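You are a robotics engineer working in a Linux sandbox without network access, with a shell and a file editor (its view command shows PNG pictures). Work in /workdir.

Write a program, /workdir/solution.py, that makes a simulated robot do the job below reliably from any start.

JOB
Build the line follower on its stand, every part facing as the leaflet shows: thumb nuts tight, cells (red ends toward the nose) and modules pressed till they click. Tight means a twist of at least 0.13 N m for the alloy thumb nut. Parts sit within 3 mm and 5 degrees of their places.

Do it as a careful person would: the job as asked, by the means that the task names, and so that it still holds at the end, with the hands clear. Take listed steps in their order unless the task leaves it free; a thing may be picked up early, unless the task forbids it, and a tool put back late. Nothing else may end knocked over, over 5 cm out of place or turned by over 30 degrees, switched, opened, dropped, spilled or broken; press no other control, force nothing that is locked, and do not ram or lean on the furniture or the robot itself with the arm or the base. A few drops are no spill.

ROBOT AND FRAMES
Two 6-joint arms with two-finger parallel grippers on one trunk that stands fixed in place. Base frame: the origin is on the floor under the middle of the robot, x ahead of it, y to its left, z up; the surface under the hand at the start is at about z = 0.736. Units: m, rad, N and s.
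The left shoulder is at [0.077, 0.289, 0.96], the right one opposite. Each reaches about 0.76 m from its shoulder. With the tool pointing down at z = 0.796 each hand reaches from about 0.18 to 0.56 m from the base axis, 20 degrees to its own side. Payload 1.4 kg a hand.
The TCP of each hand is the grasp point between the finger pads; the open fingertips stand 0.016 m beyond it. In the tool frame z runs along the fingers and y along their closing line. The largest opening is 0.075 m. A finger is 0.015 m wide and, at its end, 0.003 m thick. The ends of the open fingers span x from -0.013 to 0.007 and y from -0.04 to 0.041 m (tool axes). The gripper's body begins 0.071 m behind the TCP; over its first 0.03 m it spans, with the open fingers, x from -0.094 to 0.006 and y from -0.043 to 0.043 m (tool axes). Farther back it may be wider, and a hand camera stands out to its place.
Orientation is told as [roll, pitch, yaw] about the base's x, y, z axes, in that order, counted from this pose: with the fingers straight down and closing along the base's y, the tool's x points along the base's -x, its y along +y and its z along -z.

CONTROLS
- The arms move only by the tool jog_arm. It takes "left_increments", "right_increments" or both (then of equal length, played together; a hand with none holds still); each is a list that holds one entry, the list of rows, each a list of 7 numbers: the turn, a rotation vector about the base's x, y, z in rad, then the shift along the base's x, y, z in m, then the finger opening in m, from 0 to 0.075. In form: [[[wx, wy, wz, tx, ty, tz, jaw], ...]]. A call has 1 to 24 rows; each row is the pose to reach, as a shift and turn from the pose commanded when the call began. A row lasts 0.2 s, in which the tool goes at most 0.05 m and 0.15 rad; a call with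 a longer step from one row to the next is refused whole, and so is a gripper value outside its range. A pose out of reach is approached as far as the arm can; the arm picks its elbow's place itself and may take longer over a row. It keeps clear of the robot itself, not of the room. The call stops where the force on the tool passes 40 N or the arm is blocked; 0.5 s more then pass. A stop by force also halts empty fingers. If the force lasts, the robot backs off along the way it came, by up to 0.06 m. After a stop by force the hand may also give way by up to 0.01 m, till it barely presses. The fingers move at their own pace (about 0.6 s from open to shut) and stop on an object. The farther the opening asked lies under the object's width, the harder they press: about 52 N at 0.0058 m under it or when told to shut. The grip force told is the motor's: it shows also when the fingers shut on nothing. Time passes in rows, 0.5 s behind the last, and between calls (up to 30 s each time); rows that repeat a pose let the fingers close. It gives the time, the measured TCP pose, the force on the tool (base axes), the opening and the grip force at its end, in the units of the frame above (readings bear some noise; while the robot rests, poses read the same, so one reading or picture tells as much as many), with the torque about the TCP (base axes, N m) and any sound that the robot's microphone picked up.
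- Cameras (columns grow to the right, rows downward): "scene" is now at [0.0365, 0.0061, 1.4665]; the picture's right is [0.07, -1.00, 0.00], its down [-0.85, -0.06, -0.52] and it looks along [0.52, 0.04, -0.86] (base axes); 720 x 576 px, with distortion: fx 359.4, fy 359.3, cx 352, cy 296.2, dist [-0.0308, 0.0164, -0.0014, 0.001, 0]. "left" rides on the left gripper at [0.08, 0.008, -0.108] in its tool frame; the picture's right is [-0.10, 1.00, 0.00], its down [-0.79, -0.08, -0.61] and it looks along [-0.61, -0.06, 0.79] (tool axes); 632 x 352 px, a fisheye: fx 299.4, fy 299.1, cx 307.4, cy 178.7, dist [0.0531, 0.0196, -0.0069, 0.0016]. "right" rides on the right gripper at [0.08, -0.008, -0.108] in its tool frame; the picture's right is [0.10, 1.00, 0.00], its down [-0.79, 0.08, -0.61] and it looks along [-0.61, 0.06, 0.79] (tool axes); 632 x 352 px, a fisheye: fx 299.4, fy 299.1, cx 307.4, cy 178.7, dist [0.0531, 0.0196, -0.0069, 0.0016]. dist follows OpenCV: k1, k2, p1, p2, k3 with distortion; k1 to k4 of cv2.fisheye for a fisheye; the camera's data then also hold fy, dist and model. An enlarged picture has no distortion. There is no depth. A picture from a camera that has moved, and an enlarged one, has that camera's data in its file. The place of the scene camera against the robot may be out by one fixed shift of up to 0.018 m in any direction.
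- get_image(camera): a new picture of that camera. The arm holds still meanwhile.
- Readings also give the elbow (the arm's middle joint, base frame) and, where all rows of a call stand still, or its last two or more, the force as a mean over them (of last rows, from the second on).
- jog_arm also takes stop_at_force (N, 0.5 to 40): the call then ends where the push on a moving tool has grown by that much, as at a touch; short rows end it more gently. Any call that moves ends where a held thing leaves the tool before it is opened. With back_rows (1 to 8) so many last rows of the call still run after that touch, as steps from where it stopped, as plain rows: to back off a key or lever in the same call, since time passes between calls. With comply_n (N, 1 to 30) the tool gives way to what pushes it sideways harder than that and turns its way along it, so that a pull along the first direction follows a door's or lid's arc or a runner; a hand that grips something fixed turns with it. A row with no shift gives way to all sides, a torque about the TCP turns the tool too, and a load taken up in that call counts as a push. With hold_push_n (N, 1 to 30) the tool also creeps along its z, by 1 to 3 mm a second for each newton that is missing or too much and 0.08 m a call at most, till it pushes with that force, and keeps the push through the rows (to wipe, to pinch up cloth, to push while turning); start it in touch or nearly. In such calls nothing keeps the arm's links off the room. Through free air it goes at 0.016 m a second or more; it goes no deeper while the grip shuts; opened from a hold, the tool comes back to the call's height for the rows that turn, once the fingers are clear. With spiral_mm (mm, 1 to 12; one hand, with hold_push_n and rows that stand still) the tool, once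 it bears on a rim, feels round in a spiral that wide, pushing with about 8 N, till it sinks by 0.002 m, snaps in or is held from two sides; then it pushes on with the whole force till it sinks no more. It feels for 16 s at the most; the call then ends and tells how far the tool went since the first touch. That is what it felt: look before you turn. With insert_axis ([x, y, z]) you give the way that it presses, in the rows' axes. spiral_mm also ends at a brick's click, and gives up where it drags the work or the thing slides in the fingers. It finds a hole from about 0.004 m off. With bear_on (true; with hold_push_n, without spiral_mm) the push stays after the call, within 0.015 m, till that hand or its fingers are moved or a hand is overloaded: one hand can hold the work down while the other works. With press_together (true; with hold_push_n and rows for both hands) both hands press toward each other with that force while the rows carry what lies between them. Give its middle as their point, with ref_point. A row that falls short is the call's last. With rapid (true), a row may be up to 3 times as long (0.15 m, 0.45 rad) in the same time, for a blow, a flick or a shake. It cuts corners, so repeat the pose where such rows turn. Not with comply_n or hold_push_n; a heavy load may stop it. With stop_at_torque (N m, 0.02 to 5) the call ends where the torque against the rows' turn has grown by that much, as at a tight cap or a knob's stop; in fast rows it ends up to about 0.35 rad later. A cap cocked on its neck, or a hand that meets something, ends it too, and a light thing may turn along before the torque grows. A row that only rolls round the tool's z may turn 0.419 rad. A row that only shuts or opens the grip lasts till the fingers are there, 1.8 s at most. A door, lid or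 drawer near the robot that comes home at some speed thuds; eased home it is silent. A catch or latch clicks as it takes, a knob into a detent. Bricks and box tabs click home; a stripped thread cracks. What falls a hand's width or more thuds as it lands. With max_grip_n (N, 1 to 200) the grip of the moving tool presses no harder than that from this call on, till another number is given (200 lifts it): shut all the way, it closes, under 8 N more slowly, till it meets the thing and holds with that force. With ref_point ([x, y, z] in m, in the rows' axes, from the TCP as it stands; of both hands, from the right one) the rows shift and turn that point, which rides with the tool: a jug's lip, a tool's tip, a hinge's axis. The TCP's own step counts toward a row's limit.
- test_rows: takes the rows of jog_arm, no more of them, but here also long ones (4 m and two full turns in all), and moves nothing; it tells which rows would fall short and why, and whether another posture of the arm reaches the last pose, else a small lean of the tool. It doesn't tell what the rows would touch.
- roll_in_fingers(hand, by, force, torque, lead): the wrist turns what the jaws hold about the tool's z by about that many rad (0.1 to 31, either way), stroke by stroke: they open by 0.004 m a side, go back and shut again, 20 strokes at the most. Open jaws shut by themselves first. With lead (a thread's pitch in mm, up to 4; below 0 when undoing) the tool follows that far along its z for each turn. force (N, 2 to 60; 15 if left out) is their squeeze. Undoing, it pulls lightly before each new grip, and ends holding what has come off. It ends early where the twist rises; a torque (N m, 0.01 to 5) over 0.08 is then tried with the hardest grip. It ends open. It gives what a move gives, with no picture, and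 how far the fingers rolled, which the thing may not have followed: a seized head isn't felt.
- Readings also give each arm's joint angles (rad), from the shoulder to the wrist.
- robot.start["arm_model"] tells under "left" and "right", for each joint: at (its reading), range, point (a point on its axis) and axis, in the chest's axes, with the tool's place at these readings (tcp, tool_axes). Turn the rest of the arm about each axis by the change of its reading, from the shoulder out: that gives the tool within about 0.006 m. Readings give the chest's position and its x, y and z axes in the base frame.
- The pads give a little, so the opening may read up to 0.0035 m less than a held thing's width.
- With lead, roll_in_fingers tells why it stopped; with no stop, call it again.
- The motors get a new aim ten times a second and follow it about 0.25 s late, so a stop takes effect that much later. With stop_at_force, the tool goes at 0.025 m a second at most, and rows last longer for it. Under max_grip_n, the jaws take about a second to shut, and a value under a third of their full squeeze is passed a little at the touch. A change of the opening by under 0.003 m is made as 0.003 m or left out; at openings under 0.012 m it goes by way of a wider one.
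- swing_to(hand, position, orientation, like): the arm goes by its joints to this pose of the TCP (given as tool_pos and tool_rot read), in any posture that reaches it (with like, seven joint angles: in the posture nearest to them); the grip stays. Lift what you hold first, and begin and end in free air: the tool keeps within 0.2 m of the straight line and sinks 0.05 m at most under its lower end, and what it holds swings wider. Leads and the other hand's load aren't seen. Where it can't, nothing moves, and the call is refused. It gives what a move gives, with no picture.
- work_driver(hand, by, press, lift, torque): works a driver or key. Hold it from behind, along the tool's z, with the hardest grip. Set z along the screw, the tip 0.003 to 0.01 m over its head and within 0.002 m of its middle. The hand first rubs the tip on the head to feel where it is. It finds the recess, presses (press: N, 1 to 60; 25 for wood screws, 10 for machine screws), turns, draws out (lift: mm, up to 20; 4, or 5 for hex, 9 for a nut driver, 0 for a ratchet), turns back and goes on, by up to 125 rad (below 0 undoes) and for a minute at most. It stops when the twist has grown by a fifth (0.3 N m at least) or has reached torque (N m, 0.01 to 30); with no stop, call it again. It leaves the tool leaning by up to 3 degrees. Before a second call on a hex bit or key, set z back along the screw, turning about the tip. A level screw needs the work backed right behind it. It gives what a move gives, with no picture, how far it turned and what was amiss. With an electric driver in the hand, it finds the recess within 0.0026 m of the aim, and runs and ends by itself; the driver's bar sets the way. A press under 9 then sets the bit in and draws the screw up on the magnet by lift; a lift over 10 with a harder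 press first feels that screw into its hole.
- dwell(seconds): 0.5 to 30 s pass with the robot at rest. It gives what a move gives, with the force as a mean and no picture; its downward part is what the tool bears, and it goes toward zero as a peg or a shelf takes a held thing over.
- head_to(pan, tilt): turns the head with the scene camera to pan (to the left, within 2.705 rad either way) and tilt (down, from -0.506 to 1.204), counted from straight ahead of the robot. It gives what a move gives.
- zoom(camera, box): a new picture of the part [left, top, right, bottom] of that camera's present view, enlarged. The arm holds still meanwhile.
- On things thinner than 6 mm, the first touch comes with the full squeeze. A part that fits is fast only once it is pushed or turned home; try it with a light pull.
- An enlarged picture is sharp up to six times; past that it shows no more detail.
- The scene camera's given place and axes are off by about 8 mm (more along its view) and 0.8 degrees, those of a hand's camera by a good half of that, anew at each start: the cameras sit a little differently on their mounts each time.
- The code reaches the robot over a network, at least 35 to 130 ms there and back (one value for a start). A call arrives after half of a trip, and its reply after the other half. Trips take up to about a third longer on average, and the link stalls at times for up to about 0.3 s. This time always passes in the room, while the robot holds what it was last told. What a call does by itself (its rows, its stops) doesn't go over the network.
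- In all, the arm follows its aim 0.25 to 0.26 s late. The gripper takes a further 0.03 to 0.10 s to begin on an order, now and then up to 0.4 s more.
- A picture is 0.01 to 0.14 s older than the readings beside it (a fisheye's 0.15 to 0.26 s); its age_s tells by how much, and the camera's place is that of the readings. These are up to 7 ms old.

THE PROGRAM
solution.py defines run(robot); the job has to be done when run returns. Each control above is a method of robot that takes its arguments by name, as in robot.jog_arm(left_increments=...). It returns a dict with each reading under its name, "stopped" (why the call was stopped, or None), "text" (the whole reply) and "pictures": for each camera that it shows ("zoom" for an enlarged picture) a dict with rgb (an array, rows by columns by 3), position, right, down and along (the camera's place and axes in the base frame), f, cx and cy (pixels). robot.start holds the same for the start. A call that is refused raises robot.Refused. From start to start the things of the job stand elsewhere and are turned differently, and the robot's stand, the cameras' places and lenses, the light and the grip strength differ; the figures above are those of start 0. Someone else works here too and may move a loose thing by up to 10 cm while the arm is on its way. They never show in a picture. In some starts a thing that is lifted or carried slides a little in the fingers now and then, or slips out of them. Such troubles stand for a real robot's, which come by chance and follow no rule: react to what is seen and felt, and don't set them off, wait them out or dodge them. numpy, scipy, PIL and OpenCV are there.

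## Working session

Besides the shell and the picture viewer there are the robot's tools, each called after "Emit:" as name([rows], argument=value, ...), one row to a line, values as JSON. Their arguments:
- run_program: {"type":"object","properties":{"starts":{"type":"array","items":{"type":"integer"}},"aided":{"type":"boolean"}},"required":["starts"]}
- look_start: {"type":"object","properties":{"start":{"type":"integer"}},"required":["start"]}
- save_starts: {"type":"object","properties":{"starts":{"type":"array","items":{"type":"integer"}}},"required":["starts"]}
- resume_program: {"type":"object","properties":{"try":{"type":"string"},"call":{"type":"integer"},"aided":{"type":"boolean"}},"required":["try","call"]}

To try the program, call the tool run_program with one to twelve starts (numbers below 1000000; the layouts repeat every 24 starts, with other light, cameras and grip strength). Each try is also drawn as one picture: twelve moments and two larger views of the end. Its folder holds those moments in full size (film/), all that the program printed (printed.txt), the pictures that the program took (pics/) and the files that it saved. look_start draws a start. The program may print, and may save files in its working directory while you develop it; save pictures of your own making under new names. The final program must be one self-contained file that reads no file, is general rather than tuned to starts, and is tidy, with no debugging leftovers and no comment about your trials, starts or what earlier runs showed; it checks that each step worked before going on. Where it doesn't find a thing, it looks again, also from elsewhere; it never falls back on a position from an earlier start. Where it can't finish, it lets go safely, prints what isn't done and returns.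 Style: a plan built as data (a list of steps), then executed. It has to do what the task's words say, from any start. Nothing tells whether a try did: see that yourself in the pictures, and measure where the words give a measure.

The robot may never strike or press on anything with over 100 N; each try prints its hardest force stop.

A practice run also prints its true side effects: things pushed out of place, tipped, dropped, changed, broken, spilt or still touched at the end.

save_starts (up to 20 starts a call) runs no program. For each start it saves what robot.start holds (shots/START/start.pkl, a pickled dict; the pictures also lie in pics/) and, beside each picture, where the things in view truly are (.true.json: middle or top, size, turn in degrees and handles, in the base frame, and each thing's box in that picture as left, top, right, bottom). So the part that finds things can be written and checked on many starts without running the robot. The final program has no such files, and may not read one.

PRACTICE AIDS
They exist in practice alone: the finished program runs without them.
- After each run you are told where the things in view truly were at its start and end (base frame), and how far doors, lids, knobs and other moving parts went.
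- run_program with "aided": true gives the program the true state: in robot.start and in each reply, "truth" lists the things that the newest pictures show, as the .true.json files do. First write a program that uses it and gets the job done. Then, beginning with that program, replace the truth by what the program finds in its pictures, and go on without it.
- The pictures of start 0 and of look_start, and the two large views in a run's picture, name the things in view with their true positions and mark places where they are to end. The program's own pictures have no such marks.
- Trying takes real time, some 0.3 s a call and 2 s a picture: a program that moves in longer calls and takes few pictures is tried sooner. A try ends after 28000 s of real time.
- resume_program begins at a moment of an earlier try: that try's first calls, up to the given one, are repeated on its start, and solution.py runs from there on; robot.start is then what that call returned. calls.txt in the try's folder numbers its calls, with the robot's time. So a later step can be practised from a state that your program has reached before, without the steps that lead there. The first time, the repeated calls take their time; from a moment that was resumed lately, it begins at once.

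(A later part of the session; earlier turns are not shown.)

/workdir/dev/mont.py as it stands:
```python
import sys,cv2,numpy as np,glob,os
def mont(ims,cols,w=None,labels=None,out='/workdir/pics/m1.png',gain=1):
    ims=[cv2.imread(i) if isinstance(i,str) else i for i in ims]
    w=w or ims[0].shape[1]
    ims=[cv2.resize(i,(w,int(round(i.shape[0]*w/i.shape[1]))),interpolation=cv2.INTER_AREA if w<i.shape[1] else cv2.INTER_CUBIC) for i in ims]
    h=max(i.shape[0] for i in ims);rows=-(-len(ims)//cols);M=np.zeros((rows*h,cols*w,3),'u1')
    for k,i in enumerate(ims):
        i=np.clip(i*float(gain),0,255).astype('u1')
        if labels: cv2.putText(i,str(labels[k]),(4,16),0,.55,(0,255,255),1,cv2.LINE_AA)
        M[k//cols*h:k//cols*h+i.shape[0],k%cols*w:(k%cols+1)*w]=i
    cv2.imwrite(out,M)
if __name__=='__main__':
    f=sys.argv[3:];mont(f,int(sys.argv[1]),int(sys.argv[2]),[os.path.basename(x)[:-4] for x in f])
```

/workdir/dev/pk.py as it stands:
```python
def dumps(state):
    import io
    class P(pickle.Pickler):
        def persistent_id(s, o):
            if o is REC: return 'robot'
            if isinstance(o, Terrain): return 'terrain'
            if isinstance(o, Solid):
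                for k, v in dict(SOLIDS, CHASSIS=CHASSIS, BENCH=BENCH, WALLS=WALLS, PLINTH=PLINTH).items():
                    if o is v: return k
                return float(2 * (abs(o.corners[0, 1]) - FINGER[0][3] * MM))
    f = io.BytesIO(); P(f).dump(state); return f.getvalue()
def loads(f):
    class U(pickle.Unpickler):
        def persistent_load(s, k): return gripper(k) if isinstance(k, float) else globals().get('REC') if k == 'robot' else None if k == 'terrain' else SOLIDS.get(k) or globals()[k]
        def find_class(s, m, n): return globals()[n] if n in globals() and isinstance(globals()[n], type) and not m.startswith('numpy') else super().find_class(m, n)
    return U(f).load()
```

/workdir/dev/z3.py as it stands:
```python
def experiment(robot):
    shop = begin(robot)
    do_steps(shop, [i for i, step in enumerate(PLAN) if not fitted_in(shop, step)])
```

View /workdir/pics/m1.png

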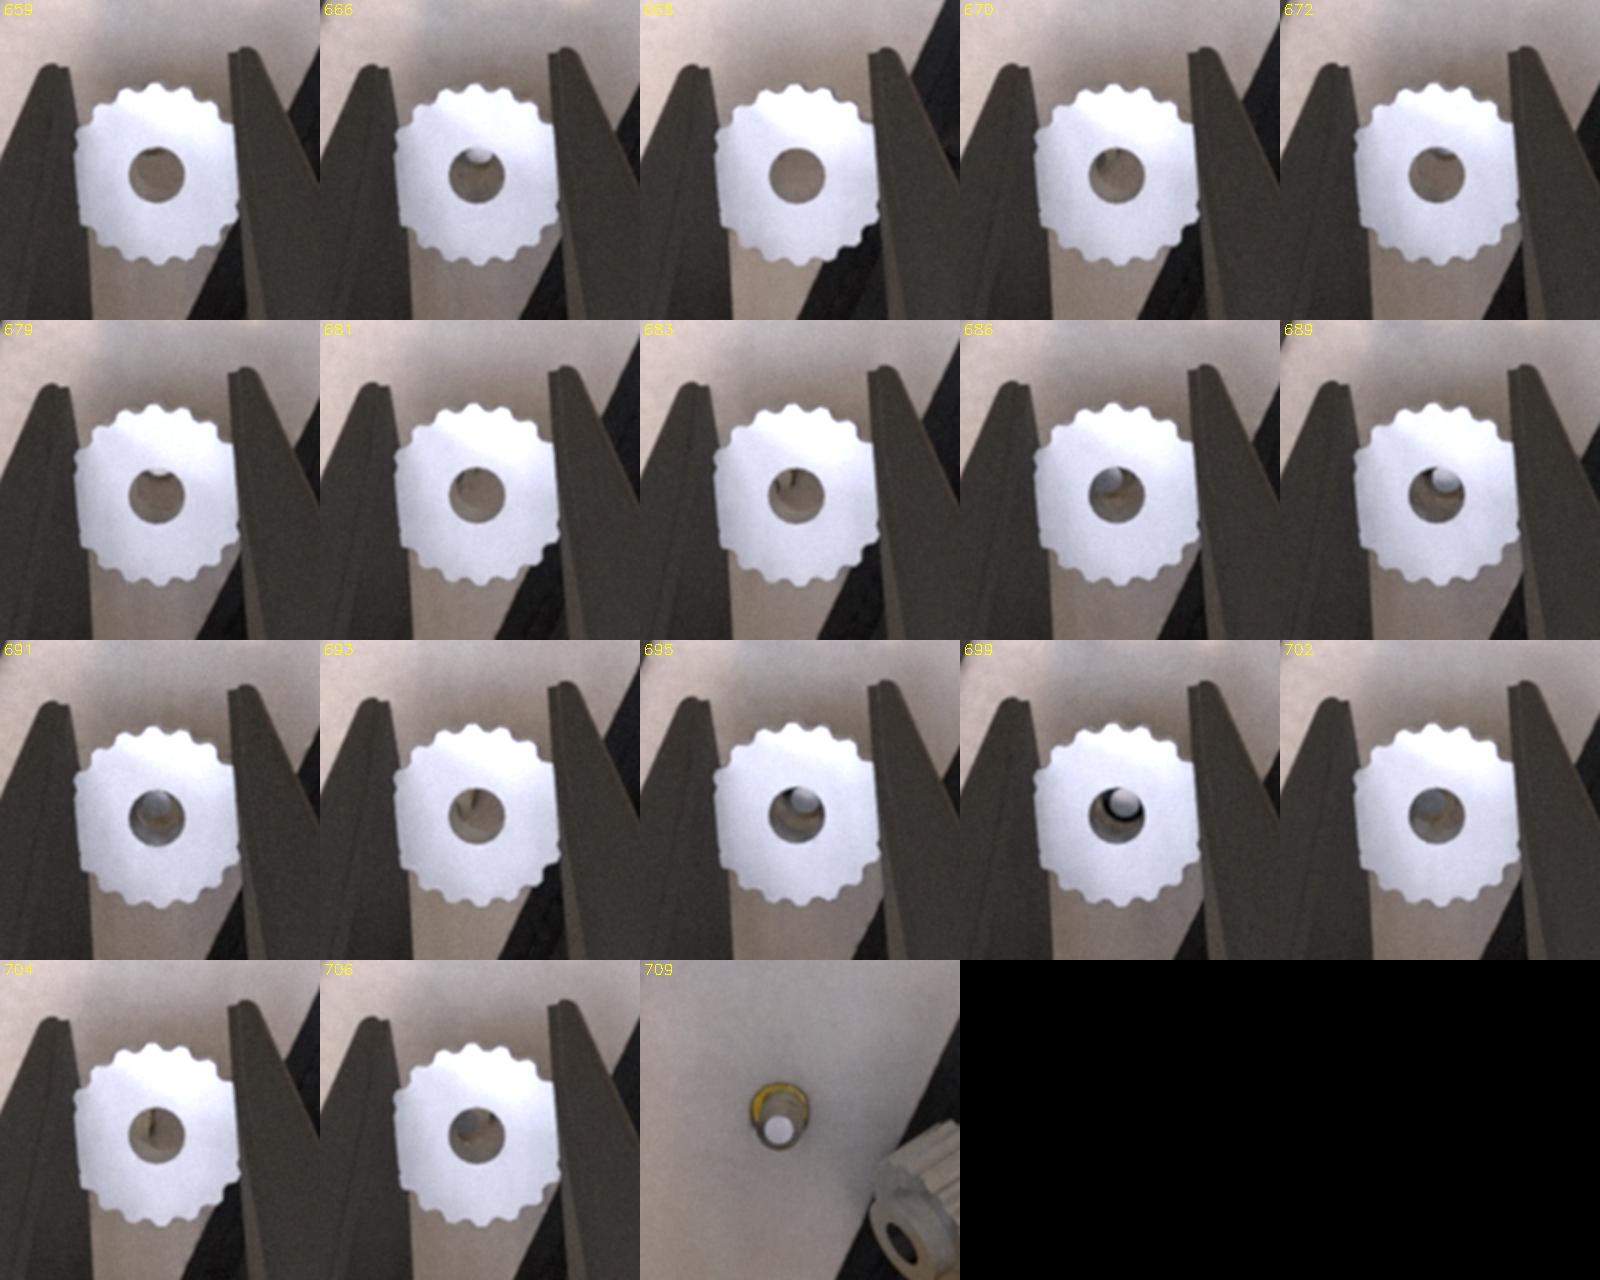

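```bash
cd /workdir/dev; cp ../solution.py ../final_053.py; python build.py z2.py z3.py; cat src/f_eye.py; cat L K M T | head -60
```

```text
# ----------------------------------------------------------------------------
# Finding the board, and a hand with its camera
# ----------------------------------------------------------------------------

BOARD_HEIGHT = 0.75
SETTLING = 0.4


def fit_board(picture):
    """The pose of the board in the base frame, from a picture of the scene camera, and how well it fits."""
    camera = camera_pose(picture)
    ahead = frame(rot_z(-90 * DEG), (0.52, 0, BOARD_HEIGHT))
    view = View(picture, inverse(ahead) @ camera)
    bodies = [(BENCH, np.eye(4)), (CHASSIS, np.eye(4))] + [(SOLIDS[kind], pose) for kind, pose in RESTS]
    pixels = view.project(np.mgrid[-0.5:0.5:45j, -0.2:0.38:26j, 0:0:1j].reshape(3, -1).T)
    depth, colour, owner, _ = trace(view, bodies, pixels)
    points = apply(view.pose, view.rays(pixels) * depth[:, None])[owner >= 0]
    emphasis = np.array([0.35, 1, 1], np.float32)
    expected = tones(colour[owner >= 0] ** 2, 110) * emphasis
    expected -= expected.mean(0)
    image = tones(view.smooth(view.f / 200), view.level) * emphasis
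    guesses = []
    for yaw in np.arange(-30, 31, 2.5) * DEG:
        places = np.mgrid[-0.3:0.3:41j, -0.15:0.15:21j, 0:0:1j].reshape(3, -1).T
        at = view.project(points @ rot_z(yaw).T + places[:, None]).astype(np.float32)
        shown = view.inside(at)[..., None]
        seen = cv2.remap(image, at, None, cv2.INTER_NEAREST)
        seen = (seen - np.sum(seen * shown, axis=1, keepdims=True) / (shown.sum(1, keepdims=True) + 1)) * shown
        score = np.sum(seen * expected, axis=(1, 2)) / np.sqrt(np.sum(seen ** 2, axis=(1, 2)) + 1e-6)
        guesses.append((score.max(), frame(rot_z(yaw), places[score.argmax()])))
    prior = stiffness(np.array([1, 1, 5]) * DEG, 0.02)
    fits = []
    for _, guess in sorted(guesses, key=lambda item: -item[0])[:3]:
        fit = fit_edges([view], shifted(bodies, guess), [], guess[:3, 3], prior,
                        (0.03 * view.f, 0.015 * view.f, 5, 3))
        fits.append((fit.match, ahead @ fit.motion @ guess))
    match, board = max(fits, key=lambda item: item[0])
    return frame(rot_z(np.arctan2(board[1, 0], board[0, 0])), (*board[:2, 3], BOARD_HEIGHT)), match


def find_board(robot):
    """Look for the board with the scene camera, and if it does not show well, again with the head turned."""
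    height, width, _ = robot.start["pictures"]["scene"]["rgb"].shape
    fits = []
    for pan in (None, 0.0, 0.3, -0.3):
        if pan is not None:
            robot.head_to(pan=pan, tilt=0.95)
            time.sleep(SETTLING)
        fits.append(fit_board(robot.zoom(camera="scene", box=[0, 0, width, height])["pictures"]["zoom"]))
        board, match = max(fits, key=lambda item: item[1])
        say('board', match, '')  #D
        if match > 0.42:
            break
    if match < 0.3:
        raise Trouble("the board with the kit is not to be seen")
    return board


def fit_fingers(view, opening, prior):
    """Correct the pose of a view, given in the tool's frame, by the fingers that it shows."""
    fingers, scale, fits = gripper(opening), view.f / 500, []
    for nearer in (0, 7, -7, 14, -14):
        start = shift(*(-nearer * MM * view.pose[:3, 2]))
        for _, turn in search_shift(view, [(fingers, start)], [], 50 * scale, count=2):
            fits.append(fit_edges([view], [(fingers, np.eye(4))], [], view.pose[:3, 3], prior,
                                  (24 * scale, 16 * scale, 8 * scale, 4, 3), turn @ start, spacing=4))
        if max(fit.match for fit in fits) > 0.75:
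            break
    return max(fits, key=lambda fit: fit.match)


class Hand(Arm):
    """An arm with its camera, with what it holds and with the poses in which it came to grief."""

    def __init__(self, robot, hand, board):
        super().__init__(robot, hand, board)
        lens = robot.start["pictures"][hand]
        self.focal = np.array([[lens["f"], 0, lens["cx"]], [0, lens["fy"], lens["cy"]], [0, 0, 1]])
        self.distortion = np.array(lens["dist"], float)
        self.frame_size = np.array(lens["rgb"].shape[1::-1])
        self.told_mount = inverse(read_pose(robot.start, hand)) @ camera_pose(lens)
        self.mount = self.told_mount
        self.held, self.width, self.match = None, 0.0, 1.0
        self.hold = self.first_hold = np.eye(4)
        self.mishaps = ()

    @property
    def load(self):
        """The pose of the held part."""
        return self.pose @ self.hold

    @property
    def empty(self):
        return self.gap < self.width - 0.0055

    def give_up(self):
        """The part that was held, with its last pose."""
        part, self.held, self.weight = self.held, None, 0.0
        part.pose = self.load
        return part

    def send(self, aims, jaws=None, **options):
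        reply = super().send(aims, jaws, **options)
        if self.held and self.empty:
            raise Trouble(f"the {self.held.kind} slipped out of the fingers")
        return reply

    @property
    def camera(self):
        return self.pose @ self.mount

    def picture(self, direction, half):
        """An enlarged picture round a direction of the camera, with this half of its angle."""
        rays = np.array([[direction[:2] / max(direction[2], 0.02), (np.tan(half), 0)]])
        middle, side = cv2.fisheye.distortPoints(rays, self.focal, self.distortion)[0]
        reach = (side[0] - self.focal[0, 2], 10)
        box = np.clip([middle - reach, middle + reach], [(0, 0), (40, 20)], self.frame_size - [(40, 20), (0, 0)])
        if not self.rested:
            time.sleep(SETTLING)
            self.rested = True
        reply = self.robot.zoom(camera=self.hand, box=box.ravel().tolist())
        keep(self, reply)  #D
        picture = reply["pictures"]["zoom"]
        self.listen(reply)
        self.take_pose(camera_pose(picture) @ inverse(self.told_mount))
        return picture

    def view(self, point, width):
        """A view of at least this width round a point."""
        direction = apply(inverse(self.camera), point)
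        beyond = max(0.0, np.arctan2(abs(direction[1]), direction[2]) - 0.52)
        half = np.clip(beyond + np.arctan(width / 2 / norm(direction)), 0.2, 0.92)
        return View(self.picture(direction, half), self.camera)

    def bodies(self, tool=None):
        tool = self.pose if tool is None else tool
        return [(gripper(self.gap), tool)] + ([(self.held.solid, tool @ self.hold)] if self.held else [])

    def learn_mount(self):
        """Find where the camera sits on the hand from pictures of the fingers."""
        prior, self.calibration.sightings = stiffness(0.7 * DEG, 5 * MM), []
        for opening, half in ((OPEN, 0.5), (0.02, 0.38)):
            if abs(self.gap - opening) > 0.002:
                self.grip(opening)
            picture = self.picture(apply(inverse(self.mount), np.array([0, 0, -0.008])), half)
            fit = fit_fingers(View(picture, self.mount), self.gap, prior)
            if fit.match < 0.55:
                raise Trouble(f"the {self.hand} camera does not show its fingers")
            self.mount, prior = inverse(fit.motion) @ self.mount, fit.certainty / 4

    def orient(self, view, landmarks, others, trust):
        """Correct a view's pose, and the arm's calibration, by things whose places are known.

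        The points of an edge err together, so however many they are, they count as a few.
        """
        pivot, doubt = self.pose[:3, 3], self.calibration.doubt(self.q)
        before = self.pose  #D
        spread = np.sqrt(np.diag(doubt))
        reach = view.f * (norm(spread[:3]) + norm(spread[3:]) / view.pose[2, 3])
        prior = np.linalg.inv(4 * doubt)

        def fitted(start, first):
            return fit_edges([view], landmarks, shifted(others, start) + self.bodies(), pivot, prior,
                             (first, 0.45 * first, 4, 3)[int(first < 12):], start, spacing=8)

        fits = [fitted(np.eye(4), np.clip(1.5 * reach, 10, 24))]
        if reach > 14 or fits[0].match < 0.55:
            variances, turns = np.linalg.eigh(doubt[:3, :3])
            steps = (doubt[:, :3] @ turns / np.sqrt(variances)).T[1:]
            rolls, guesses = np.linspace(-0.12, 0.12, 7) if reach > 0.05 * view.f else (-0.02, 0, 0.02), []
            for counts in itertools.product(*[range(-2, 3) if norm(step[:3]) > 0.03 else [0] for step in steps]):
                start = motion(counts @ steps, pivot)
                found = search_shift(view, shifted(landmarks, start), shifted(others, start) + self.bodies(),
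                                     np.clip(3 * reach, 40, 80), rolls, count=3)
                guesses += [(score, turn @ start) for score, turn in found]
            fits += [fitted(guess, 20) for _, guess in sorted(guesses, key=lambda guess: -guess[0])[:4]]
        fit = max(fits, key=lambda fit: fit.match)
        view.oriented = fit.match > 0.45 and fit.support > (12 if reach < 0.05 * view.f else 120)
        if view.oriented:
            view.pose = inverse(fit.motion) @ view.pose
            others = others + self.bodies(view.pose @ inverse(self.mount))
            fit = fit_edges([view], landmarks, others, pivot, prior / 4, (3,), spacing=6)
            scatter = (4 + fit.support / 15) * np.linalg.inv(fit.certainty)
            seen = twist_of(inverse(fit.motion) @ view.pose @ inverse(self.camera), pivot)
            view.pose = motion(doubt @ np.linalg.solve(doubt + scatter / trust, seen), pivot) @ self.camera
            self.calibration.learn(self.q, view.pose @ inverse(self.mount), scatter)
        say('  look', fit.match, int(fit.support), fmt(difference(self.pose, before)))  #D
#!/bin/bash
# L run [filter]
cat /workdir/runs/$1*/log.txt | sed 's/  */ /g; s/np.float64//g; s/array//g; s/\.\([0-9]\)[0-9]\{8,\}/.\1/g; s/\[ /[/g; s/ \]/]/g' | cut -c1-${2:-260}
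#!/bin/bash
# K run [from] [to] : key lines
./L $1 150 | awk "/STEP ${2:-0}/,/STEP ${3:-99} /" | grep -E "STEP|start|stop |dipped|rubbed|pressed|done|TRUTH|TROUBLE|gripped|put down|slide|found off|SOUND"
#!/usr/bin/env python
# M run cols size call[_tag]...   (run/call selects another run)
import os,sys;os.chdir('/workdir/dev');sys.path.insert(0,'.')
from lib import *
run,cols,size=sys.argv[1],int(sys.argv[2]),int(sys.argv[3]);ims=[]
for a in sys.argv[4:]:
    r,_,a=a.rpartition('/');r=r or run;n,_,t=a.partition('_');n=int(n);f=open(folder(r)+'/snaps.pkl','rb');S=[]
    try:
        while True:
            x=loads(f)
            if x[0]==n and x[1].startswith(t): S.append(x)
            if x[0]>n: break
    except EOFError: pass
    shop,hand,p=stored(r,n)
    for _,tag,pose,bodies,others in S[-1:] or [(n,'raw',hand.camera,shop.landmarks(),hand.bodies())]:
        im=cv2.resize(overlay(View(p,pose),bodies,others,1,gain=120/(p['rgb'].mean()+5),spacing=4),(size,size),interpolation=cv2.INTER_AREA);cv2.putText(im,f'{n} {tag}',(3,14),0,.5,(0,255,255),1);ims.append(im)
while len(ims)%cols: ims.append(ims[0]*0)
cv2.imwrite('/workdir/pics/m1.png',np.vstack([np.hstack(ims[i:i+cols]) for i in range(0,len(ims),cols)]))
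#!/usr/bin/env python
# T run kind from to : true middle of a kind in the board frame at picture calls
import os,sys;os.chdir('/workdir/dev');sys.path.insert(0,'.')
from lib import *
import pickle
run,kind,a,b=sys.argv[1],sys.argv[2],int(sys.argv[3]),int(sys.argv[4])
L=pickle.load(open(folder(run)+'/log.pkl','rb'));tr=L[0][2]['truth']
dk=[x for x in tr if x['name']=='upper deck'][0];bar=[x for x in tr if x['name']=='clamp bar'][0]
A=np.array(dk['centre']);v=A-bar['centre'];R=rot_z(np.arctan2(v[1],v[0])-np.radians(7.28));B=frame(R,A-R@[.2712,.065,.0165])
for n in range(a,b+1):
    e=L[n][2];o=[]
    for t in e.get('truth') or []:
        c=apply(inverse(B),np.array(t['centre']))/MM
        if any(k in t['name'] for k in kind.split(',')) and abs(c[0])<160 and abs(c[1])<90: o.append(f"{t['name'][:8]} {np.round(c,1)} y{t['yaw']-np.degrees(np.arctan2(B[1,0],B[0,0])):.0f} t{t.get('tilt')}")
    h=[l for l in e.get('text','').splitlines() if 'heard' in l]
    if o or h: print(n,L[n][0],*o,*h)
```

Emit:
run_program(starts=[102,126,150], aided=true)

```text
start 102: the program ran to its end; ended at 1449 s after 740 calls; force stops 0; side effects: none; picture: runs/054_start102/film.png
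truly, at the start (base frame, m): drive unit middle [0.523, 0.401, 0.782], turned -85.0 degrees; drive unit middle [0.532, 0.301, 0.782], turned -85.0 degrees; clamp bar middle [0.479, 0.474, 0.764], turned -85.0 degrees; upper deck middle [0.621, -0.181, 0.766], turned -85.0 degrees; lithium cell middle [0.402, 0.137, 0.758], turned 81.0 degrees; line sensor middle [0.474, -0.114, 0.756], turned 27.0 degrees; lithium cell middle [0.61, 0.29, 0.758], turned 107.0 degrees; line sensor middle [0.398, -0.135, 0.744], turned -136.0 degrees; alloy thumb nut middle [0.65, -0.039, 0.755], turned -162.0 degrees; alloy thumb nut middle [0.377, -0.009, 0.743], turned -70.0 degrees; alloy thumb nut middle [0.444, -0.034, 0.755], turned -1.0 degrees; controller board middle [0.487, -0.351, 0.756], turned -112.0 degrees; driver module middle [0.534, -0.251, 0.758], turned 23.0 degrees; buzzer module middle [0.521, -0.166, 0.759], turned -117.0 degrees; range sensor middle [0.465, -0.221, 0.757], turned 144.0 degrees; robot chassis middle [0.533, 0.083, 0.787], turned -85.0 degrees
truly, at the end (base frame, m): drive unit middle [0.583, -0.027, 0.786], turned 94.0 degrees; drive unit middle [0.502, -0.033, 0.786], turned -85.0 degrees; clamp bar middle [0.542, -0.03, 0.801], turned -87.0 degrees; upper deck middle [0.534, 0.072, 0.808], turned -85.0 degrees; lithium cell middle [0.517, 0.07, 0.784], turned -86.0 degrees; line sensor middle [0.495, 0.194, 0.783], turned 95.0 degrees; lithium cell middle [0.551, 0.073, 0.784], turned -85.0 degrees; line sensor middle [0.553, 0.199, 0.783], turned -85.0 degrees; alloy thumb nut middle [0.542, -0.03, 0.81], turned -36.0 degrees; alloy thumb nut middle [0.529, 0.131, 0.812], turned 59.0 degrees; alloy thumb nut middle [0.539, 0.011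, 0.812], turned -53.0 degrees; controller board middle [0.536, 0.043, 0.816], turned -85.0 degrees; driver module middle [0.534, 0.074, 0.818], turned -85.0 degrees; buzzer module middle [0.532, 0.103, 0.818], turned 95.0 degrees; range sensor middle [0.527, 0.161, 0.791], turned -85.0 degrees
TROUBLE the cell is no longer where it was
calls 740 sim 1449 real 2159

start 126: the program ran to its end; ended at 1449 s after 825 calls; force stops 0; side effects: none; picture: runs/054_start126/film.png
truly, at the start (base frame, m): drive unit middle [0.523, 0.401, 0.782], turned -85.0 degrees; drive unit middle [0.532, 0.301, 0.782], turned -85.0 degrees; clamp bar middle [0.479, 0.474, 0.764], turned -85.0 degrees; upper deck middle [0.621, -0.181, 0.766], turned -85.0 degrees; lithium cell middle [0.402, 0.137, 0.758], turned 81.0 degrees; line sensor middle [0.474, -0.114, 0.756], turned 27.0 degrees; lithium cell middle [0.61, 0.29, 0.758], turned 107.0 degrees; line sensor middle [0.398, -0.135, 0.744], turned -136.0 degrees; alloy thumb nut middle [0.65, -0.039, 0.755], turned -162.0 degrees; alloy thumb nut middle [0.377, -0.009, 0.743], turned -70.0 degrees; alloy thumb nut middle [0.444, -0.034, 0.755], turned -1.0 degrees; controller board middle [0.487, -0.351, 0.756], turned -112.0 degrees; driver module middle [0.534, -0.251, 0.758], turned 23.0 degrees; buzzer module middle [0.521, -0.166, 0.759], turned -117.0 degrees; range sensor middle [0.465, -0.221, 0.757], turned 144.0 degrees; robot chassis middle [0.533, 0.083, 0.787], turned -85.0 degrees
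truly, at the end (base frame, m): drive unit middle [0.584, -0.026, 0.786], turned 95.0 degrees; drive unit middle [0.502, -0.034, 0.786], turned -85.0 degrees; clamp bar middle [0.543, -0.03, 0.801], turned -82.0 degrees; upper deck middle [0.534, 0.072, 0.808], turned -85.0 degrees; lithium cell middle [0.551, 0.073, 0.784], turned -85.0 degrees; line sensor middle [0.494, 0.195, 0.783], turned 95.0 degrees; lithium cell middle [0.516, 0.07, 0.784], turned -85.0 degrees; line sensor middle [0.551, 0.2, 0.783], turned -85.0 degrees; alloy thumb nut middle [0.543, -0.03, 0.81], turned 3.0 degrees; alloy thumb nut middle [0.528, 0.132, 0.812], turned -103.0 degrees; alloy thumb nut middle [0.539, 0.012, 0.812], turned -54.0 degrees; controller board middle [0.536, 0.043, 0.816], turned -84.0 degrees; driver module middle [0.534, 0.074, 0.818], turned -86.0 degrees; buzzer module middle [0.531, 0.103, 0.818], turned 94.0 degrees; range sensor middle [0.526, 0.162, 0.791], turned -85.0 degrees
TROUBLE the fingers have lost the thumb nut
TROUBLE the fingers do not get round the driver
calls 825 sim 1448 real 2126

start 150: the program ran to its end; ended at 1406 s after 778 calls; force stops 0; side effects: none; picture: runs/054_start150/film.png
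truly, at the start (base frame, m): drive unit middle [0.523, 0.401, 0.782], turned -85.0 degrees; drive unit middle [0.532, 0.301, 0.782], turned -85.0 degrees; clamp bar middle [0.479, 0.474, 0.764], turned -85.0 degrees; upper deck middle [0.621, -0.181, 0.766], turned -85.0 degrees; lithium cell middle [0.401, 0.137, 0.758], turned 81.0 degrees; line sensor middle [0.474, -0.114, 0.756], turned 27.0 degrees; lithium cell middle [0.61, 0.29, 0.758], turned 107.0 degrees; line sensor middle [0.398, -0.135, 0.744], turned -136.0 degrees; alloy thumb nut middle [0.65, -0.039, 0.755], turned -162.0 degrees; alloy thumb nut middle [0.377, -0.009, 0.743], turned -70.0 degrees; alloy thumb nut middle [0.444, -0.034, 0.755], turned -1.0 degrees; controller board middle [0.487, -0.351, 0.756], turned -112.0 degrees; driver module middle [0.534, -0.251, 0.758], turned 23.0 degrees; buzzer module middle [0.521, -0.165, 0.759], turned -117.0 degrees; range sensor middle [0.465, -0.221, 0.757], turned 144.0 degrees; robot chassis middle [0.533, 0.084, 0.787], turned -85.0 degrees
truly, at the end (base frame, m): drive unit middle [0.583, -0.027, 0.786], turned 95.0 degrees; drive unit middle [0.503, -0.033, 0.785], turned -85.0 degrees; clamp bar middle [0.543, -0.03, 0.801], turned -86.0 degrees; upper deck middle [0.534, 0.071, 0.808], turned -85.0 degrees; lithium cell middle [0.551, 0.073, 0.784], turned -85.0 degrees; line sensor middle [0.493, 0.195, 0.783], turned -85.0 degrees; lithium cell middle [0.516, 0.07, 0.784], turned -85.0 degrees; line sensor middle [0.551, 0.2, 0.783], turned -84.0 degrees; alloy thumb nut middle [0.543, -0.03, 0.81], turned -37.0 degrees; alloy thumb nut middle [0.528, 0.132, 0.812], turned 54.0 degrees; alloy thumb nut middle [0.539, 0.012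, 0.812], turned -38.0 degrees; controller board middle [0.536, 0.042, 0.816], turned -84.0 degrees; driver module middle [0.534, 0.073, 0.818], turned -84.0 degrees; buzzer module middle [0.531, 0.102, 0.818], turned 95.0 degrees; range sensor middle [0.526, 0.161, 0.791], turned -85.0 degrees
TROUBLE the cell is no longer where it was
calls 778 sim 1406 real 2113
```

```bash
cd /workdir/dev; cat lib.py; ./L 054_start102 170 | awk '/STEP 8 /,/spanner/' | tail -32
```

```text
import glob,json,pickle,time,sys,os
for _f in sorted(glob.glob('/workdir/dev/src/*.py')): exec(compile(open(_f).read(),_f,'exec'))
from mont import mont
np.set_printoptions(precision=3,suppress=True,linewidth=200)
def load(f):
    p=json.load(open(f+'.json'));p['rgb']=cv2.imread(f+'.png')[:,:,::-1].copy();return p
def campose(p):
    U,_,V=np.linalg.svd(np.c_[p['right'],p['down'],p['along']]);return frame(U@V,p['position'])
def overlay(view,bodies,others=(),scale=2,crop=None,gain=None,spacing=3,col=(0,255,0)):
    line=outline(view,list(bodies),list(others),spacing)
    gain=gain or 130/view.level
    im=cv2.resize(np.clip(view.rgb[:,:,::-1]*gain,0,255).astype('u1'),None,fx=scale,fy=scale,interpolation=cv2.INTER_CUBIC)
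    for u in np.round((line.pixels+.5)*scale-.5).astype(int): im[u[1],u[0]]=col; im[u[1],min(u[0]+1,im.shape[1]-1)]=col
    if crop is True and len(line.pixels):
        c=(line.pixels.min(0)+line.pixels.max(0))/2*scale;h=(np.ptp(line.pixels,axis=0).max()/2+12)*scale
        im=cv2.getRectSubPix(im,(int(2*h),int(2*h)),(float(int(c[0]))+.5,float(int(c[1]))+.5))
    elif crop not in (None,True): im=im[int(crop[1]*scale):int(crop[3]*scale),int(crop[0]*scale):int(crop[2]*scale)]
    return im
def render(view,bodies,step=1):
    u,v=np.meshgrid(np.arange(0,view.size[0],step),np.arange(0,view.size[1],step))
    d,c,o,_=trace(view,bodies,np.c_[u.ravel(),v.ravel()].astype(float))
    return c.reshape(*u.shape,3)[:,:,::-1].astype('u1')
def say(*a,**k):
    if os.environ.get('SAY'): print(*a)
def snap(*a,**k): pass
def fmt(d): return np.r_[d[:3] / DEG, d[3:] / MM]
exec(open('/workdir/dev/pk.py').read())
def keep(*a): pass
def checkpoint(*a): pass
IDLE_FRICTION = np.array([4.5, 6, 5, 8, 10, 10]) * 1e-3; LOAD_FRICTION=.14; SAG=np.full(6,.035)
def folder(run): return glob.glob(f'/workdir/runs/{run}' + ('' if '_' in run else '_*'))[0]
def stored(run,call):
    shop,hand,p=loads(open(f'{folder(run)}/v{call:04d}.pkl','rb'));p['rgb']=cv2.imdecode(p['rgb'],1)[:,:,::-1].copy();return shop,hand,p
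def replay(run,call):
    shop,hand,p=stored(run,call);shop.ground=Terrain(shop.fixtures+shop.room)
    class R:
        n=call
        def zoom(s,**k): s.n+=1;return dict(text='',pictures=dict(zoom=stored(run,s.n-1)[2]))
    hand.robot=R();hand.rested=True;return shop,hand
[426 823s] === STEP 8 rear nut on the deck
[426 823s] start thumb nut 4.99 left width 17.8 33.8 skew 0.0 along [-0.24 0.44 -0.87] tip [-1.68 2.92 3.67] 1
[427 827s] travel left 9 to [110.95 -106.55 44.43] miss [-0.57 0.03 -0.32 -0.05 -3.32 -3.31] None
[428 827s] look 0.69 686 [-0.01 -0. -0.12 1.46 -0.4 0.18]
[429 827s] study [108.8 -99.15 6.22] [('thum', 0, 433, 241, 0.92), ('thum', 0, 433, 241, 0.92), ('thum', 0, 432, 240, 0.92), ('thum', 0, 432, 240, 0.89)]
[429 827s] found off by [0. 0. 1.46 0.77 0.83 -0.]
[430 830s] at grip [-0.2 -0.07 0.14 -0.67 -0.68 -0.32]
[430 830s] settled [-0.2 -0.07 0.14 -0.67 -0.68 -0.32] [-6.14 -2.85 2.58]
[431 831s] gripped 16.5 of 17.8 55.0
[433 833s] look 0.67 325 [-0.16 0.03 0.03 -1.96 1.43 0.57]
[433 833s] slide search 0.2 -6.2 0.88 52.43 [0.04 4.77 -0.01 -2.92 -0.05 -0.94]
[433 833s] held 0.88 [0.06 4.67 0. -2.69 0.01 -0.95]
[433 833s] stop 1.49 True [72. -0. 63.] tilt 0.0 along [-0.21 0.37 -0.91] 33.8
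[434 836s] travel left 8 to [68.5 0.89 98.93] miss [-0.28 0.23 0.18 -4.04 1.88 -2.7] None
[435 836s] look 0.76 644 [0.04 0.01 0.25 -0.48 0.66 0.48]
[435 836s] held 0.94 [0.01 -0.1 -0.01 -0.01 0.03 0.]
[437 838s] look 0.72 689 [0.1 0.09 0.05 -0.09 0.13 0.59]
[437 838s] held 0.88 [-0.01 -0.04 0. 0.02 -0.02 -0.]
[437 838s] line up [0.17 -0.1 0.17 -0.94 1.61 1.9] [0.08 -0.05 0.06 -2.41 2.32 0.95]
[438 840s] nudge [0. 0. 0. 0. -12.31 7.08] [0. 1.1 -2.27 -0.21 -7.83 7.54] 
[439 842s] nudge [0. 0. 0. 0. -4.18 -9.51] [0. 0.07 3.59 -4.71 -5.37 -4.24] 
[439 842s] lined [-0.22 -0.29 0.09 -0.57 -0.89 0.65]
[440 843s] dipped [0.35 0.99 -0.23 -0.01 0.43 0.33] gate 6.5 [-6.16 -4.23 0.96]
[440 843s] down [0.35 0.99 -0.23 -0.01 0.43 0.33] [-6.16 -4.23 0.96]
[443 846s] look 0.71 696 [-0.04 0. -0.17 -0.36 -0.27 -0.67]
[443 846s] located thumb nut 0.88 [0.12 0.06 0. 0.13 -0.11 -0.02]
[443 846s] spanner left 8 3 pace 0.81 along [-0.13 0.48 -0.87] tip [-0.42 1.58 5.17] 29.8
```

```bash
cd /workdir/dev; sed -n 1,215p src/e_arm.py
```

```text
# ----------------------------------------------------------------------------
# An arm: its kinematics, its calibration from pictures and its moves
# ----------------------------------------------------------------------------

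TOOL_DOWN = np.diag([-1.0, 1, -1])
LINKS = np.array([[0, 0, 0], [20, 0, 0], [0, 0, 264], [245, 0, 60], [74, 0, 0], [0, 0, 0]]) * MM
JOINT_AXES, JOINT_SIGNS = (2, 1, 1, 1, 2, 0), (1, 1, 1, 1, -1, 1)
WRIST_TO_TOOL = frame(rot_y(np.pi / 2), (0.1663, 0, -0.044))
JOINT_LOW = np.array([-1.6, -1.5, -1.05, -1.5, -1.5, -2.03])
JOINT_HIGH = np.array([1.6, 2.0, 1.4, 1.5, 1.5, 2.03])
READ_ZEROS = np.array([0, 0, 90, 0, 90, 0]) * DEG
LINK_MASSES = np.array([0.15, 1.14, 0.69, 0.46, 0.37, 0.9])
LINK_MIDDLES = np.array([[0, 0, 0], [0, 0, 130], [125, 0, 55], [50, 0, 0], [10, 0, 0], [70, 0, -20]]) * MM
MOTOR_STIFFNESS = np.array([80.0, 80, 80, 10, 10, 10])
FLEX = np.array([0.03, 0.056, 0.035, 0.05, 0.055, 0.04])
ROWS_LATE = np.repeat([0.3, 0.75], 3)
AIM_NOISE = np.repeat([0.0017, 0.5 * MM], 3)
GEAR_PLAY = np.array([2.7, 0, 0, 0, 0.7, 0.9]) * 1e-3
OPEN = 0.075


class Trouble(Exception):
    """A step did not go as planned."""


def link_frames(q):
    """The frames of the six links for joint angles (..., 6), from the arm's foot."""
    frames = [np.eye(4)]
    for k in range(6):
        frames.append(frames[-1] @ frame(rot_axis(JOINT_AXES[k], JOINT_SIGNS[k] * q[..., k]), LINKS[k]))
    return np.stack(frames[1:], axis=-3)


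def forward(q):
    return link_frames(q)[..., 5, :, :] @ WRIST_TO_TOOL


def backward(T):
    """Joint angles for tool poses (..., 4, 4); the elbow is held straight where a pose is too far."""
    wrist = T @ inverse(WRIST_TO_TOOL)
    x, y, z = np.moveaxis(wrist[..., :3, 3], -1, 0)
    swing = np.arctan2(y, x)
    hand = rot_z(-swing) @ wrist[..., :3, :3]
    lean = -np.arcsin(np.clip(hand[..., 1, 0], -1, 1))
    pitch = np.arctan2(-hand[..., 2, 0], hand[..., 0, 0])
    rest = rot_z(lean) @ rot_y(-pitch) @ hand
    out, up = np.hypot(x, y) - LINKS[1, 0] - LINKS[4, 0] * np.cos(pitch), z + LINKS[4, 0] * np.sin(pitch)
    upper, fore = LINKS[2, 2], norm(LINKS[3])
    bend = np.arccos(np.clip((out ** 2 + up ** 2 - upper ** 2 - fore ** 2) / (2 * upper * fore), -1, 1))
    shoulder = np.arctan2(out, up) - np.arctan2(fore * np.sin(bend), upper + fore * np.cos(bend))
    elbow = bend - np.arctan2(LINKS[3, 0], LINKS[3, 2])
    return np.stack([swing, shoulder, elbow, pitch - shoulder - elbow, lean,
                     np.arctan2(rest[..., 2, 1], rest[..., 1, 1])], axis=-1)


def joint_lines(q):
    frames = link_frames(q)
    axes = np.stack([JOINT_SIGNS[k] * frames[..., k, :3, JOINT_AXES[k]] for k in range(6)], axis=-2)
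    return frames, axes, frames[..., :3, 3]


def jacobian(q, point):
    """The twist about a point of the hand (rows) for a turn of each joint (columns)."""
    _, axes, origins = joint_lines(q)
    return np.swapaxes(np.concatenate([axes, np.cross(axes, point[..., None, :] - origins)], axis=-1), -1, -2)


def gravity_torques(q):
    frames, axes, origins = joint_lines(q)
    middles = (frames[..., :3, :3] @ LINK_MIDDLES[:, :, None])[..., 0] + origins
    carried = np.cumsum(LINK_MASSES[::-1])[::-1, None]
    moments = np.flip(np.cumsum(np.flip(middles * LINK_MASSES[:, None], -2), axis=-2), -2) - carried * origins
    return np.sum(np.cross(moments, [0, 0, -9.81]) * axes, axis=-1)


def aim_scatter(q):
    """How far the aim of each motor strays from what is asked."""
    return np.minimum(np.linalg.norm(np.linalg.pinv(jacobian(q, forward(q)[:3, 3])) * AIM_NOISE, axis=1), 0.012)


def read_pose(reply, hand):
    turn = Rotation.from_euler("xyz", reply[hand + "_tool_rot"]).as_matrix()
    return frame(turn @ TOOL_DOWN, reply[hand + "_tool_pos"])


def camera_pose(picture):
    left, _, right = np.linalg.svd(np.c_[picture["right"], picture["down"], picture["along"]])
    return frame(left @ right, picture["position"])


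class Calibration:
    """Where a hand truly is, in the board's frame, at given motor readings.

    The unknowns are the pose of the arm's foot, offsets of the joints, their give under
    gravity and the seat of the tool. What the newest picture adds is trusted near where it was taken.
    """

    SPREAD = np.r_[0.01, 0.01, 0.03, 0.02, 0.02, 0.02, 0.02, 0.05, 0.07, 0.1, 0.04, 0.05,
                   1e-4, 0.002, 0.004, 0.015, 0.015, 0.01, 0.01, 0.01, 0.01, 0.0015, 0.0015, 0.0015]
    UNEXPLAINED = np.r_[0.002, 0.002, 0.002, 0.0008, 0.0008, 0.0006]

    def __init__(self, foot):
        self.first_foot = foot
        self.sightings = []
        self.covariance = np.diag(self.SPREAD ** 2)
        self.latest = (np.zeros(6), np.zeros(6))
        self.adopt(np.zeros(24))

    def adopt(self, values):
        self.values = values
        self.foot = moved(self.first_foot, values[:6])
        self.seat = moved(np.eye(4), values[18:])

    def slack(self, q):
        return self.values[6:12] + self.values[12:18] * gravity_torques(q)

    def modelled(self, q):
        return self.foot @ forward(q + self.slack(q)) @ self.seat

    def local(self, q):
        where, residual = self.latest
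        return residual * np.exp(-np.sum((q - where) ** 2) / 0.4 ** 2)

    def pose(self, q):
        return moved(self.modelled(q), self.local(q))

    def rough_joints(self, T):
        true = backward(inverse(self.foot) @ T @ inverse(self.seat))
        return true - self.slack(true - self.values[6:12])

    def joints(self, T):
        q = self.rough_joints(T)
        for _ in range(2):
            true = backward(inverse(self.foot) @ moved(T, -self.local(q)) @ inverse(self.seat))
            q = true - self.slack(q)
        return q

    def jacobian(self, q, point):
        J = jacobian(q + self.slack(q), apply(inverse(self.foot), point))
        return np.kron(np.eye(2), self.foot[:3, :3]) @ J

    def slopes(self, q):
        """The twist of the tool for a change of each unknown."""
        T = self.modelled(q)
        J = self.jacobian(q, T[:3, 3])
        return np.c_[carry_twist(self.foot[:3, 3], T[:3, 3]), J, J * gravity_torques(q), np.kron(np.eye(2), T[:3, :3])]

    def doubt(self, q):
        """The covariance of the tool's pose."""
        slopes = self.slopes(q)
        return slopes @ self.covariance @ slopes.T + np.diag(self.UNEXPLAINED ** 2)

    def learn(self, q, pose, covariance):
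        self.sightings = [s for s in self.sightings if norm(s[0] - q) > 0.08][-39:]
        self.sightings.append((q, pose, np.linalg.inv(covariance + np.diag(self.UNEXPLAINED ** 2))))
        for _ in range(3 if len(self.sightings) < 4 else 1):
            normal, pull = np.diag(self.SPREAD ** -2), -self.values / self.SPREAD ** 2
            for where, seen, weight in self.sightings:
                slopes, miss = self.slopes(where), difference(seen, self.modelled(where))
                weight = weight / max(1.0, miss @ weight @ miss / 25) ** (len(self.sightings) > 5)
                normal += slopes.T @ weight @ slopes
                pull += slopes.T @ weight @ miss
            self.covariance = np.linalg.inv(normal)
            self.adopt(self.values + self.covariance @ pull)
        self.latest = (q, difference(pose, self.modelled(q)))


class Friction:
    """How far each motor's aim has to lead its joint: against its turning and, as a sag, either way.

    Both have a fixed part and a part that grows with the load.
    """

    SPREAD = np.array([0.0025, 0.025, 0.035, 0.002])

    def __init__(self):
        self.values = np.c_[np.array([5.5, 6, 5.5, 9, 10, 10]) * 1e-3, np.full(6, 0.145), np.full(6, 0.035),
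                            np.zeros(6)]
        self.covariance = np.tile(np.diag(self.SPREAD ** 2), (6, 1, 1))

    @staticmethod
    def terms(q, direction, load=0.0):
        torque = gravity_torques(q) / MOTOR_STIFFNESS
        return np.stack(np.broadcast_arrays(direction, direction * np.abs(load - torque), -torque, 1), axis=-1)

    def lead(self, q, direction, load=0.0):
        return np.sum(self.terms(q, direction, load) * self.values, axis=-1)

    def learn(self, q, direction, short):
        """Take in by how much the joints that had a direction fell short."""
        terms = self.terms(q, direction) * np.abs(direction)[:, None]
        self.covariance += 0.06 * (np.diag(self.SPREAD ** 2) - self.covariance)
        linked = np.einsum("jab,jb->ja", self.covariance, terms)
        gain = linked / (np.sum(linked * terms, axis=1) + aim_scatter(q) ** 2)[:, None]
        self.covariance -= gain[:, :, None] * linked[:, None]
        self.values = np.clip(self.values + gain * (direction * np.clip(direction * short, -0.014, 0.008))[:, None],
                              [0.001, 0.07, -0.05, -0.006], [0.018, 0.2, 0.12, 0.006])


class Arm:
    """Moves are planned in joint angles; each joint's aim leads it by its friction and its play."""

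    def __init__(self, robot, hand, board):
        self.robot, self.hand = robot, hand
        self.side = 1 if hand == "left" else -1
        self.stand = shift(0.06, 0.3 * self.side, 0.96)
        self.calibration = Calibration(inverse(board) @ self.stand)
        self.friction, self.weight = Friction(), 0.0
        self.jaw, self.clicks = OPEN, 0
        self.q = self.aim = self.motors = backward(inverse(self.stand) @ read_pose(robot.start, hand))
        self.take(robot.start)

    def take_pose(self, reading, angles=None):
        """Blend the readings of tool and joints; the links follow the motors once the gears' play is used up."""
        tool = inverse(self.stand) @ reading
```

```bash
cd /workdir/dev; sed -n 215,367p src/e_arm.py
```

```text
        tool = inverse(self.stand) @ reading
        motors = backward(tool)
        J = jacobian(motors, tool[:3, 3]) * np.repeat([1, 7], 3)[:, None]
        signs = np.where(np.equal(JOINT_AXES, 1), 1, -self.side)
        told, trust = (self.motors, 0.05) if angles is None else ((np.delete(angles, 2) - READ_ZEROS) * signs, 1)
        self.motors = motors + np.linalg.solve(J.T @ J + trust * np.eye(6), trust * (told - motors))
        driven = self.motors - FLEX * (self.aim - self.motors)
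        self.q = np.clip(self.q, driven - GEAR_PLAY, driven + GEAR_PLAY)

    def take(self, reply):
        """Take in the readings of a reply."""
        if reply.get("stopped"):
            self.aim = backward(inverse(self.stand) @ read_pose(reply, self.hand))
        self.gap, self.angles = reply[self.hand + "_finger_gap"], list(reply[self.hand + "_joint angles"])
        self.take_pose(read_pose(reply, self.hand), self.angles)
        self.listen(reply)
        self.twist, self.rested = reply[self.hand + "_wrist_torque"][2], False
        self.force, self.reply = self.calibration.foot[:3, :3] @ reply[self.hand + "_ft_force"], {k: v for k, v in reply.items() if k != 'pictures'}  #D

    def listen(self, reply):
        sounds = " ".join(line for line in reply.get("text", "").splitlines() if "heard" in line)
        self.clicks += sounds.count("snap") + sounds.count("click")
        if sounds or reply.get('stopped'): say('SOUND', sounds, reply.get('stopped'))  #D

    @property
    def pose(self):
        return self.calibration.pose(self.q)

    def joints(self, T):
        return self.calibration.joints(T)

    def aim_for(self, q, direction, load=0.0):
        """The aims that bring the joints to these angles from a direction, or let them rest there."""
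        carrying = self.weight * jacobian(q, forward(q)[..., :3, 3])[..., 5, :] / MOTOR_STIFFNESS
        return q + direction * GEAR_PLAY + self.friction.lead(q, direction, load) + carrying + load

    def send(self, aims, jaws=None, **options):
        """Play joint aims, one a row, with more rows put in where a step is too long."""
        jaws = [self.jaw] * len(aims) if jaws is None else jaws
        limit = np.array([0.14, 0.046]) * (3 if options.get("rapid") else 1)
        rows, last = [], self.aim
        for aim, jaw in zip(aims, jaws):
            count = 1
            while True:
                steps = np.linspace(last, aim, count + 1)
                poses = forward(steps)
                if np.all(np.linalg.norm(difference(poses[1:], poses[:-1]).reshape(-1, 2, 3), axis=2) < limit):
                    break
                count += 1
            rows += [(step, jaw) for step in steps[1:]]
            last = aim
        for first in range(0, len(rows), 24):
            batch = rows[first:first + 24]
            start = forward(self.aim)
            increments = [[*difference(forward(aim), start).tolist(), float(jaw)] for aim, jaw in batch]
            reply = self.robot.jog_arm(**{self.hand + "_increments": [increments]}, **options)
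            if "out of reach" in reply["text"]:
                reply["stopped"] = reply["stopped"] or "out of reach"
            self.aim, self.jaw = batch[-1]
            self.take(reply)
            if reply["stopped"]:
                self.swing(self.aim)
                break
        return reply

    def swing(self, aim):
        """Set the aim outright, to one near by: after a stop of either hand, this makes the aim known again."""
        pose = self.stand @ forward(aim)
        turn = Rotation.from_matrix(pose[:3, :3] @ TOOL_DOWN).as_euler("xyz")
        try:
            reply = self.robot.swing_to(hand=self.hand, position=pose[:3, 3].tolist(), orientation=turn.tolist(),
                                        like=self.angles)
        except self.robot.Refused:
            say('SWING REFUSED', traceback.format_exc()[-300:])  #D
            row = [*difference(forward(aim), forward(self.aim)).tolist(), self.jaw]
            reply = self.robot.jog_arm(**{self.hand + "_increments": [[row, row]]}, rapid=True)
        self.aim = aim
        self.take(reply)

    def aims_along(self, start, path):
        """Aims for a path and for a last row at its end, led by as much as the joints lag; also the directions."""
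        steps = np.diff(np.vstack([start, path, path[-1]]), axis=0)
        directions = np.clip(steps[:-1] / 1e-3, -1, 1)
        aims = self.aim_for(np.array(path), directions)
        return [*(aims + ROWS_LATE * (steps[:-1] + steps[1:]) / 2), aims[-1]], directions

    def follow(self, path, **options):
        """Lead the joints through a path of joint angles, one a row, and learn their friction."""
        start = self.q
        aims, directions = self.aims_along(start, path)
        reply = self.send(aims, **options)
        if not reply["stopped"]:
            steady = (np.abs(directions[-2:].mean(0)) == 1) & (np.abs(path[-1] - start) > 0.005)
            slow = len(path) > 2 and np.abs(path[-1] - path[-3]).max() < 0.04
            self.friction.learn(self.q, directions[-1] * steady * slow, path[-1] - self.q)
        return reply

    def line(self, T, step=0.02):
        """Joint angles along the straight way to a pose."""
        start = self.pose
        twist = difference(T, start)
        count = int(max(norm(twist[3:]) / step, norm(twist[:3]) / 0.12)) + 1
        return [self.joints(between(start, T, (k + 1) / count)) for k in range(count)]

    def approach(self, T):
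        """Go straight to a pose, ever more slowly."""
        start = self.pose
        length = max(norm(T[:3, 3] - start[:3, 3]), 0.002)
        left = [gap / length for gap in (0.06, 0.045, 0.03, 0.018, 0.009, 0.004, 0.0015, 0) if gap < 0.85 * length]
        return self.follow([self.joints(between(T, start, share)) for share in left])

    def nudge(self, miss, point, gauge):
        """Make up a small twist about a point with the joints that do it most surely; tells whether they were free."""
        slopes = self.calibration.jacobian(self.q, point)
        J, miss, scatter = gauge @ slopes, gauge @ miss, aim_scatter(self.q)
        best = (np.inf, np.zeros(6))
        for chosen in list(itertools.product((0, 1), repeat=6))[1:]:
            used = J * chosen
            turn = np.linalg.solve(used.T @ used + np.eye(6) / 0.05 ** 2, used.T @ miss)
            cost = np.sum((used @ turn - miss) ** 2) + 0.5 * np.sum((used * scatter) ** 2)
            best = min(best, (cost, turn), key=lambda item: item[0])
        start, direction = self.q, np.sign(best[1])
        meant = start + np.clip(best[1], -0.05, 0.05) - 0.3 * direction * scatter
        stopped = self.send([self.aim_for(meant, direction)] * 3)["stopped"]
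        short = direction * np.maximum(direction * (meant - self.q), 0)
        free = not stopped and norm(slopes[3:] @ short) < max(3.5 * MM, 0.6 * norm(slopes[3:] @ (meant - start)))
        if free:
            self.friction.learn(self.q, direction, meant - self.q)
        say('    nudge', best[1] / MM, (self.q - start) / MM, '' if free else 'BLOCKED')  #D
        return free

    def settle(self, T, point, gauge, tries=4):
        """Nudge the tool to a pose; the gauge turns a twist about a point into multiples of what is allowed."""
        blocked = 0
        for _ in range(tries):
            miss = twist_of(T @ inverse(self.pose), point)
            if np.abs(gauge @ miss).max() < 1 or blocked > 1:
                break
            blocked += not self.nudge(miss, point, gauge)

    def loaded(self, q, point, wrench):
        """What is to be added to the aims so that the tool bears on a point with this torque and force."""
        return self.calibration.jacobian(q, point).T @ wrench / MOTOR_STIFFNESS

    def bear_down(self, point, forces):
        """Press down on a point with each of these forces for a row; the motors also have to wind up their gears."""
        loads = np.outer(forces, self.loaded(self.q, point, np.r_[0, 0, 0, -UP]))
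        return self.send(list(self.aim_for(self.q, np.clip(loads / 0.03, -1, 1), loads) + FLEX * loads))

    def grip(self, *openings):
        """Move the fingers to each of some openings in turn, and let the joints rest."""
        jaws = [openings[0], *openings]
        return self.send([self.aim_for(self.q, np.zeros(6))] * len(jaws), jaws)
```

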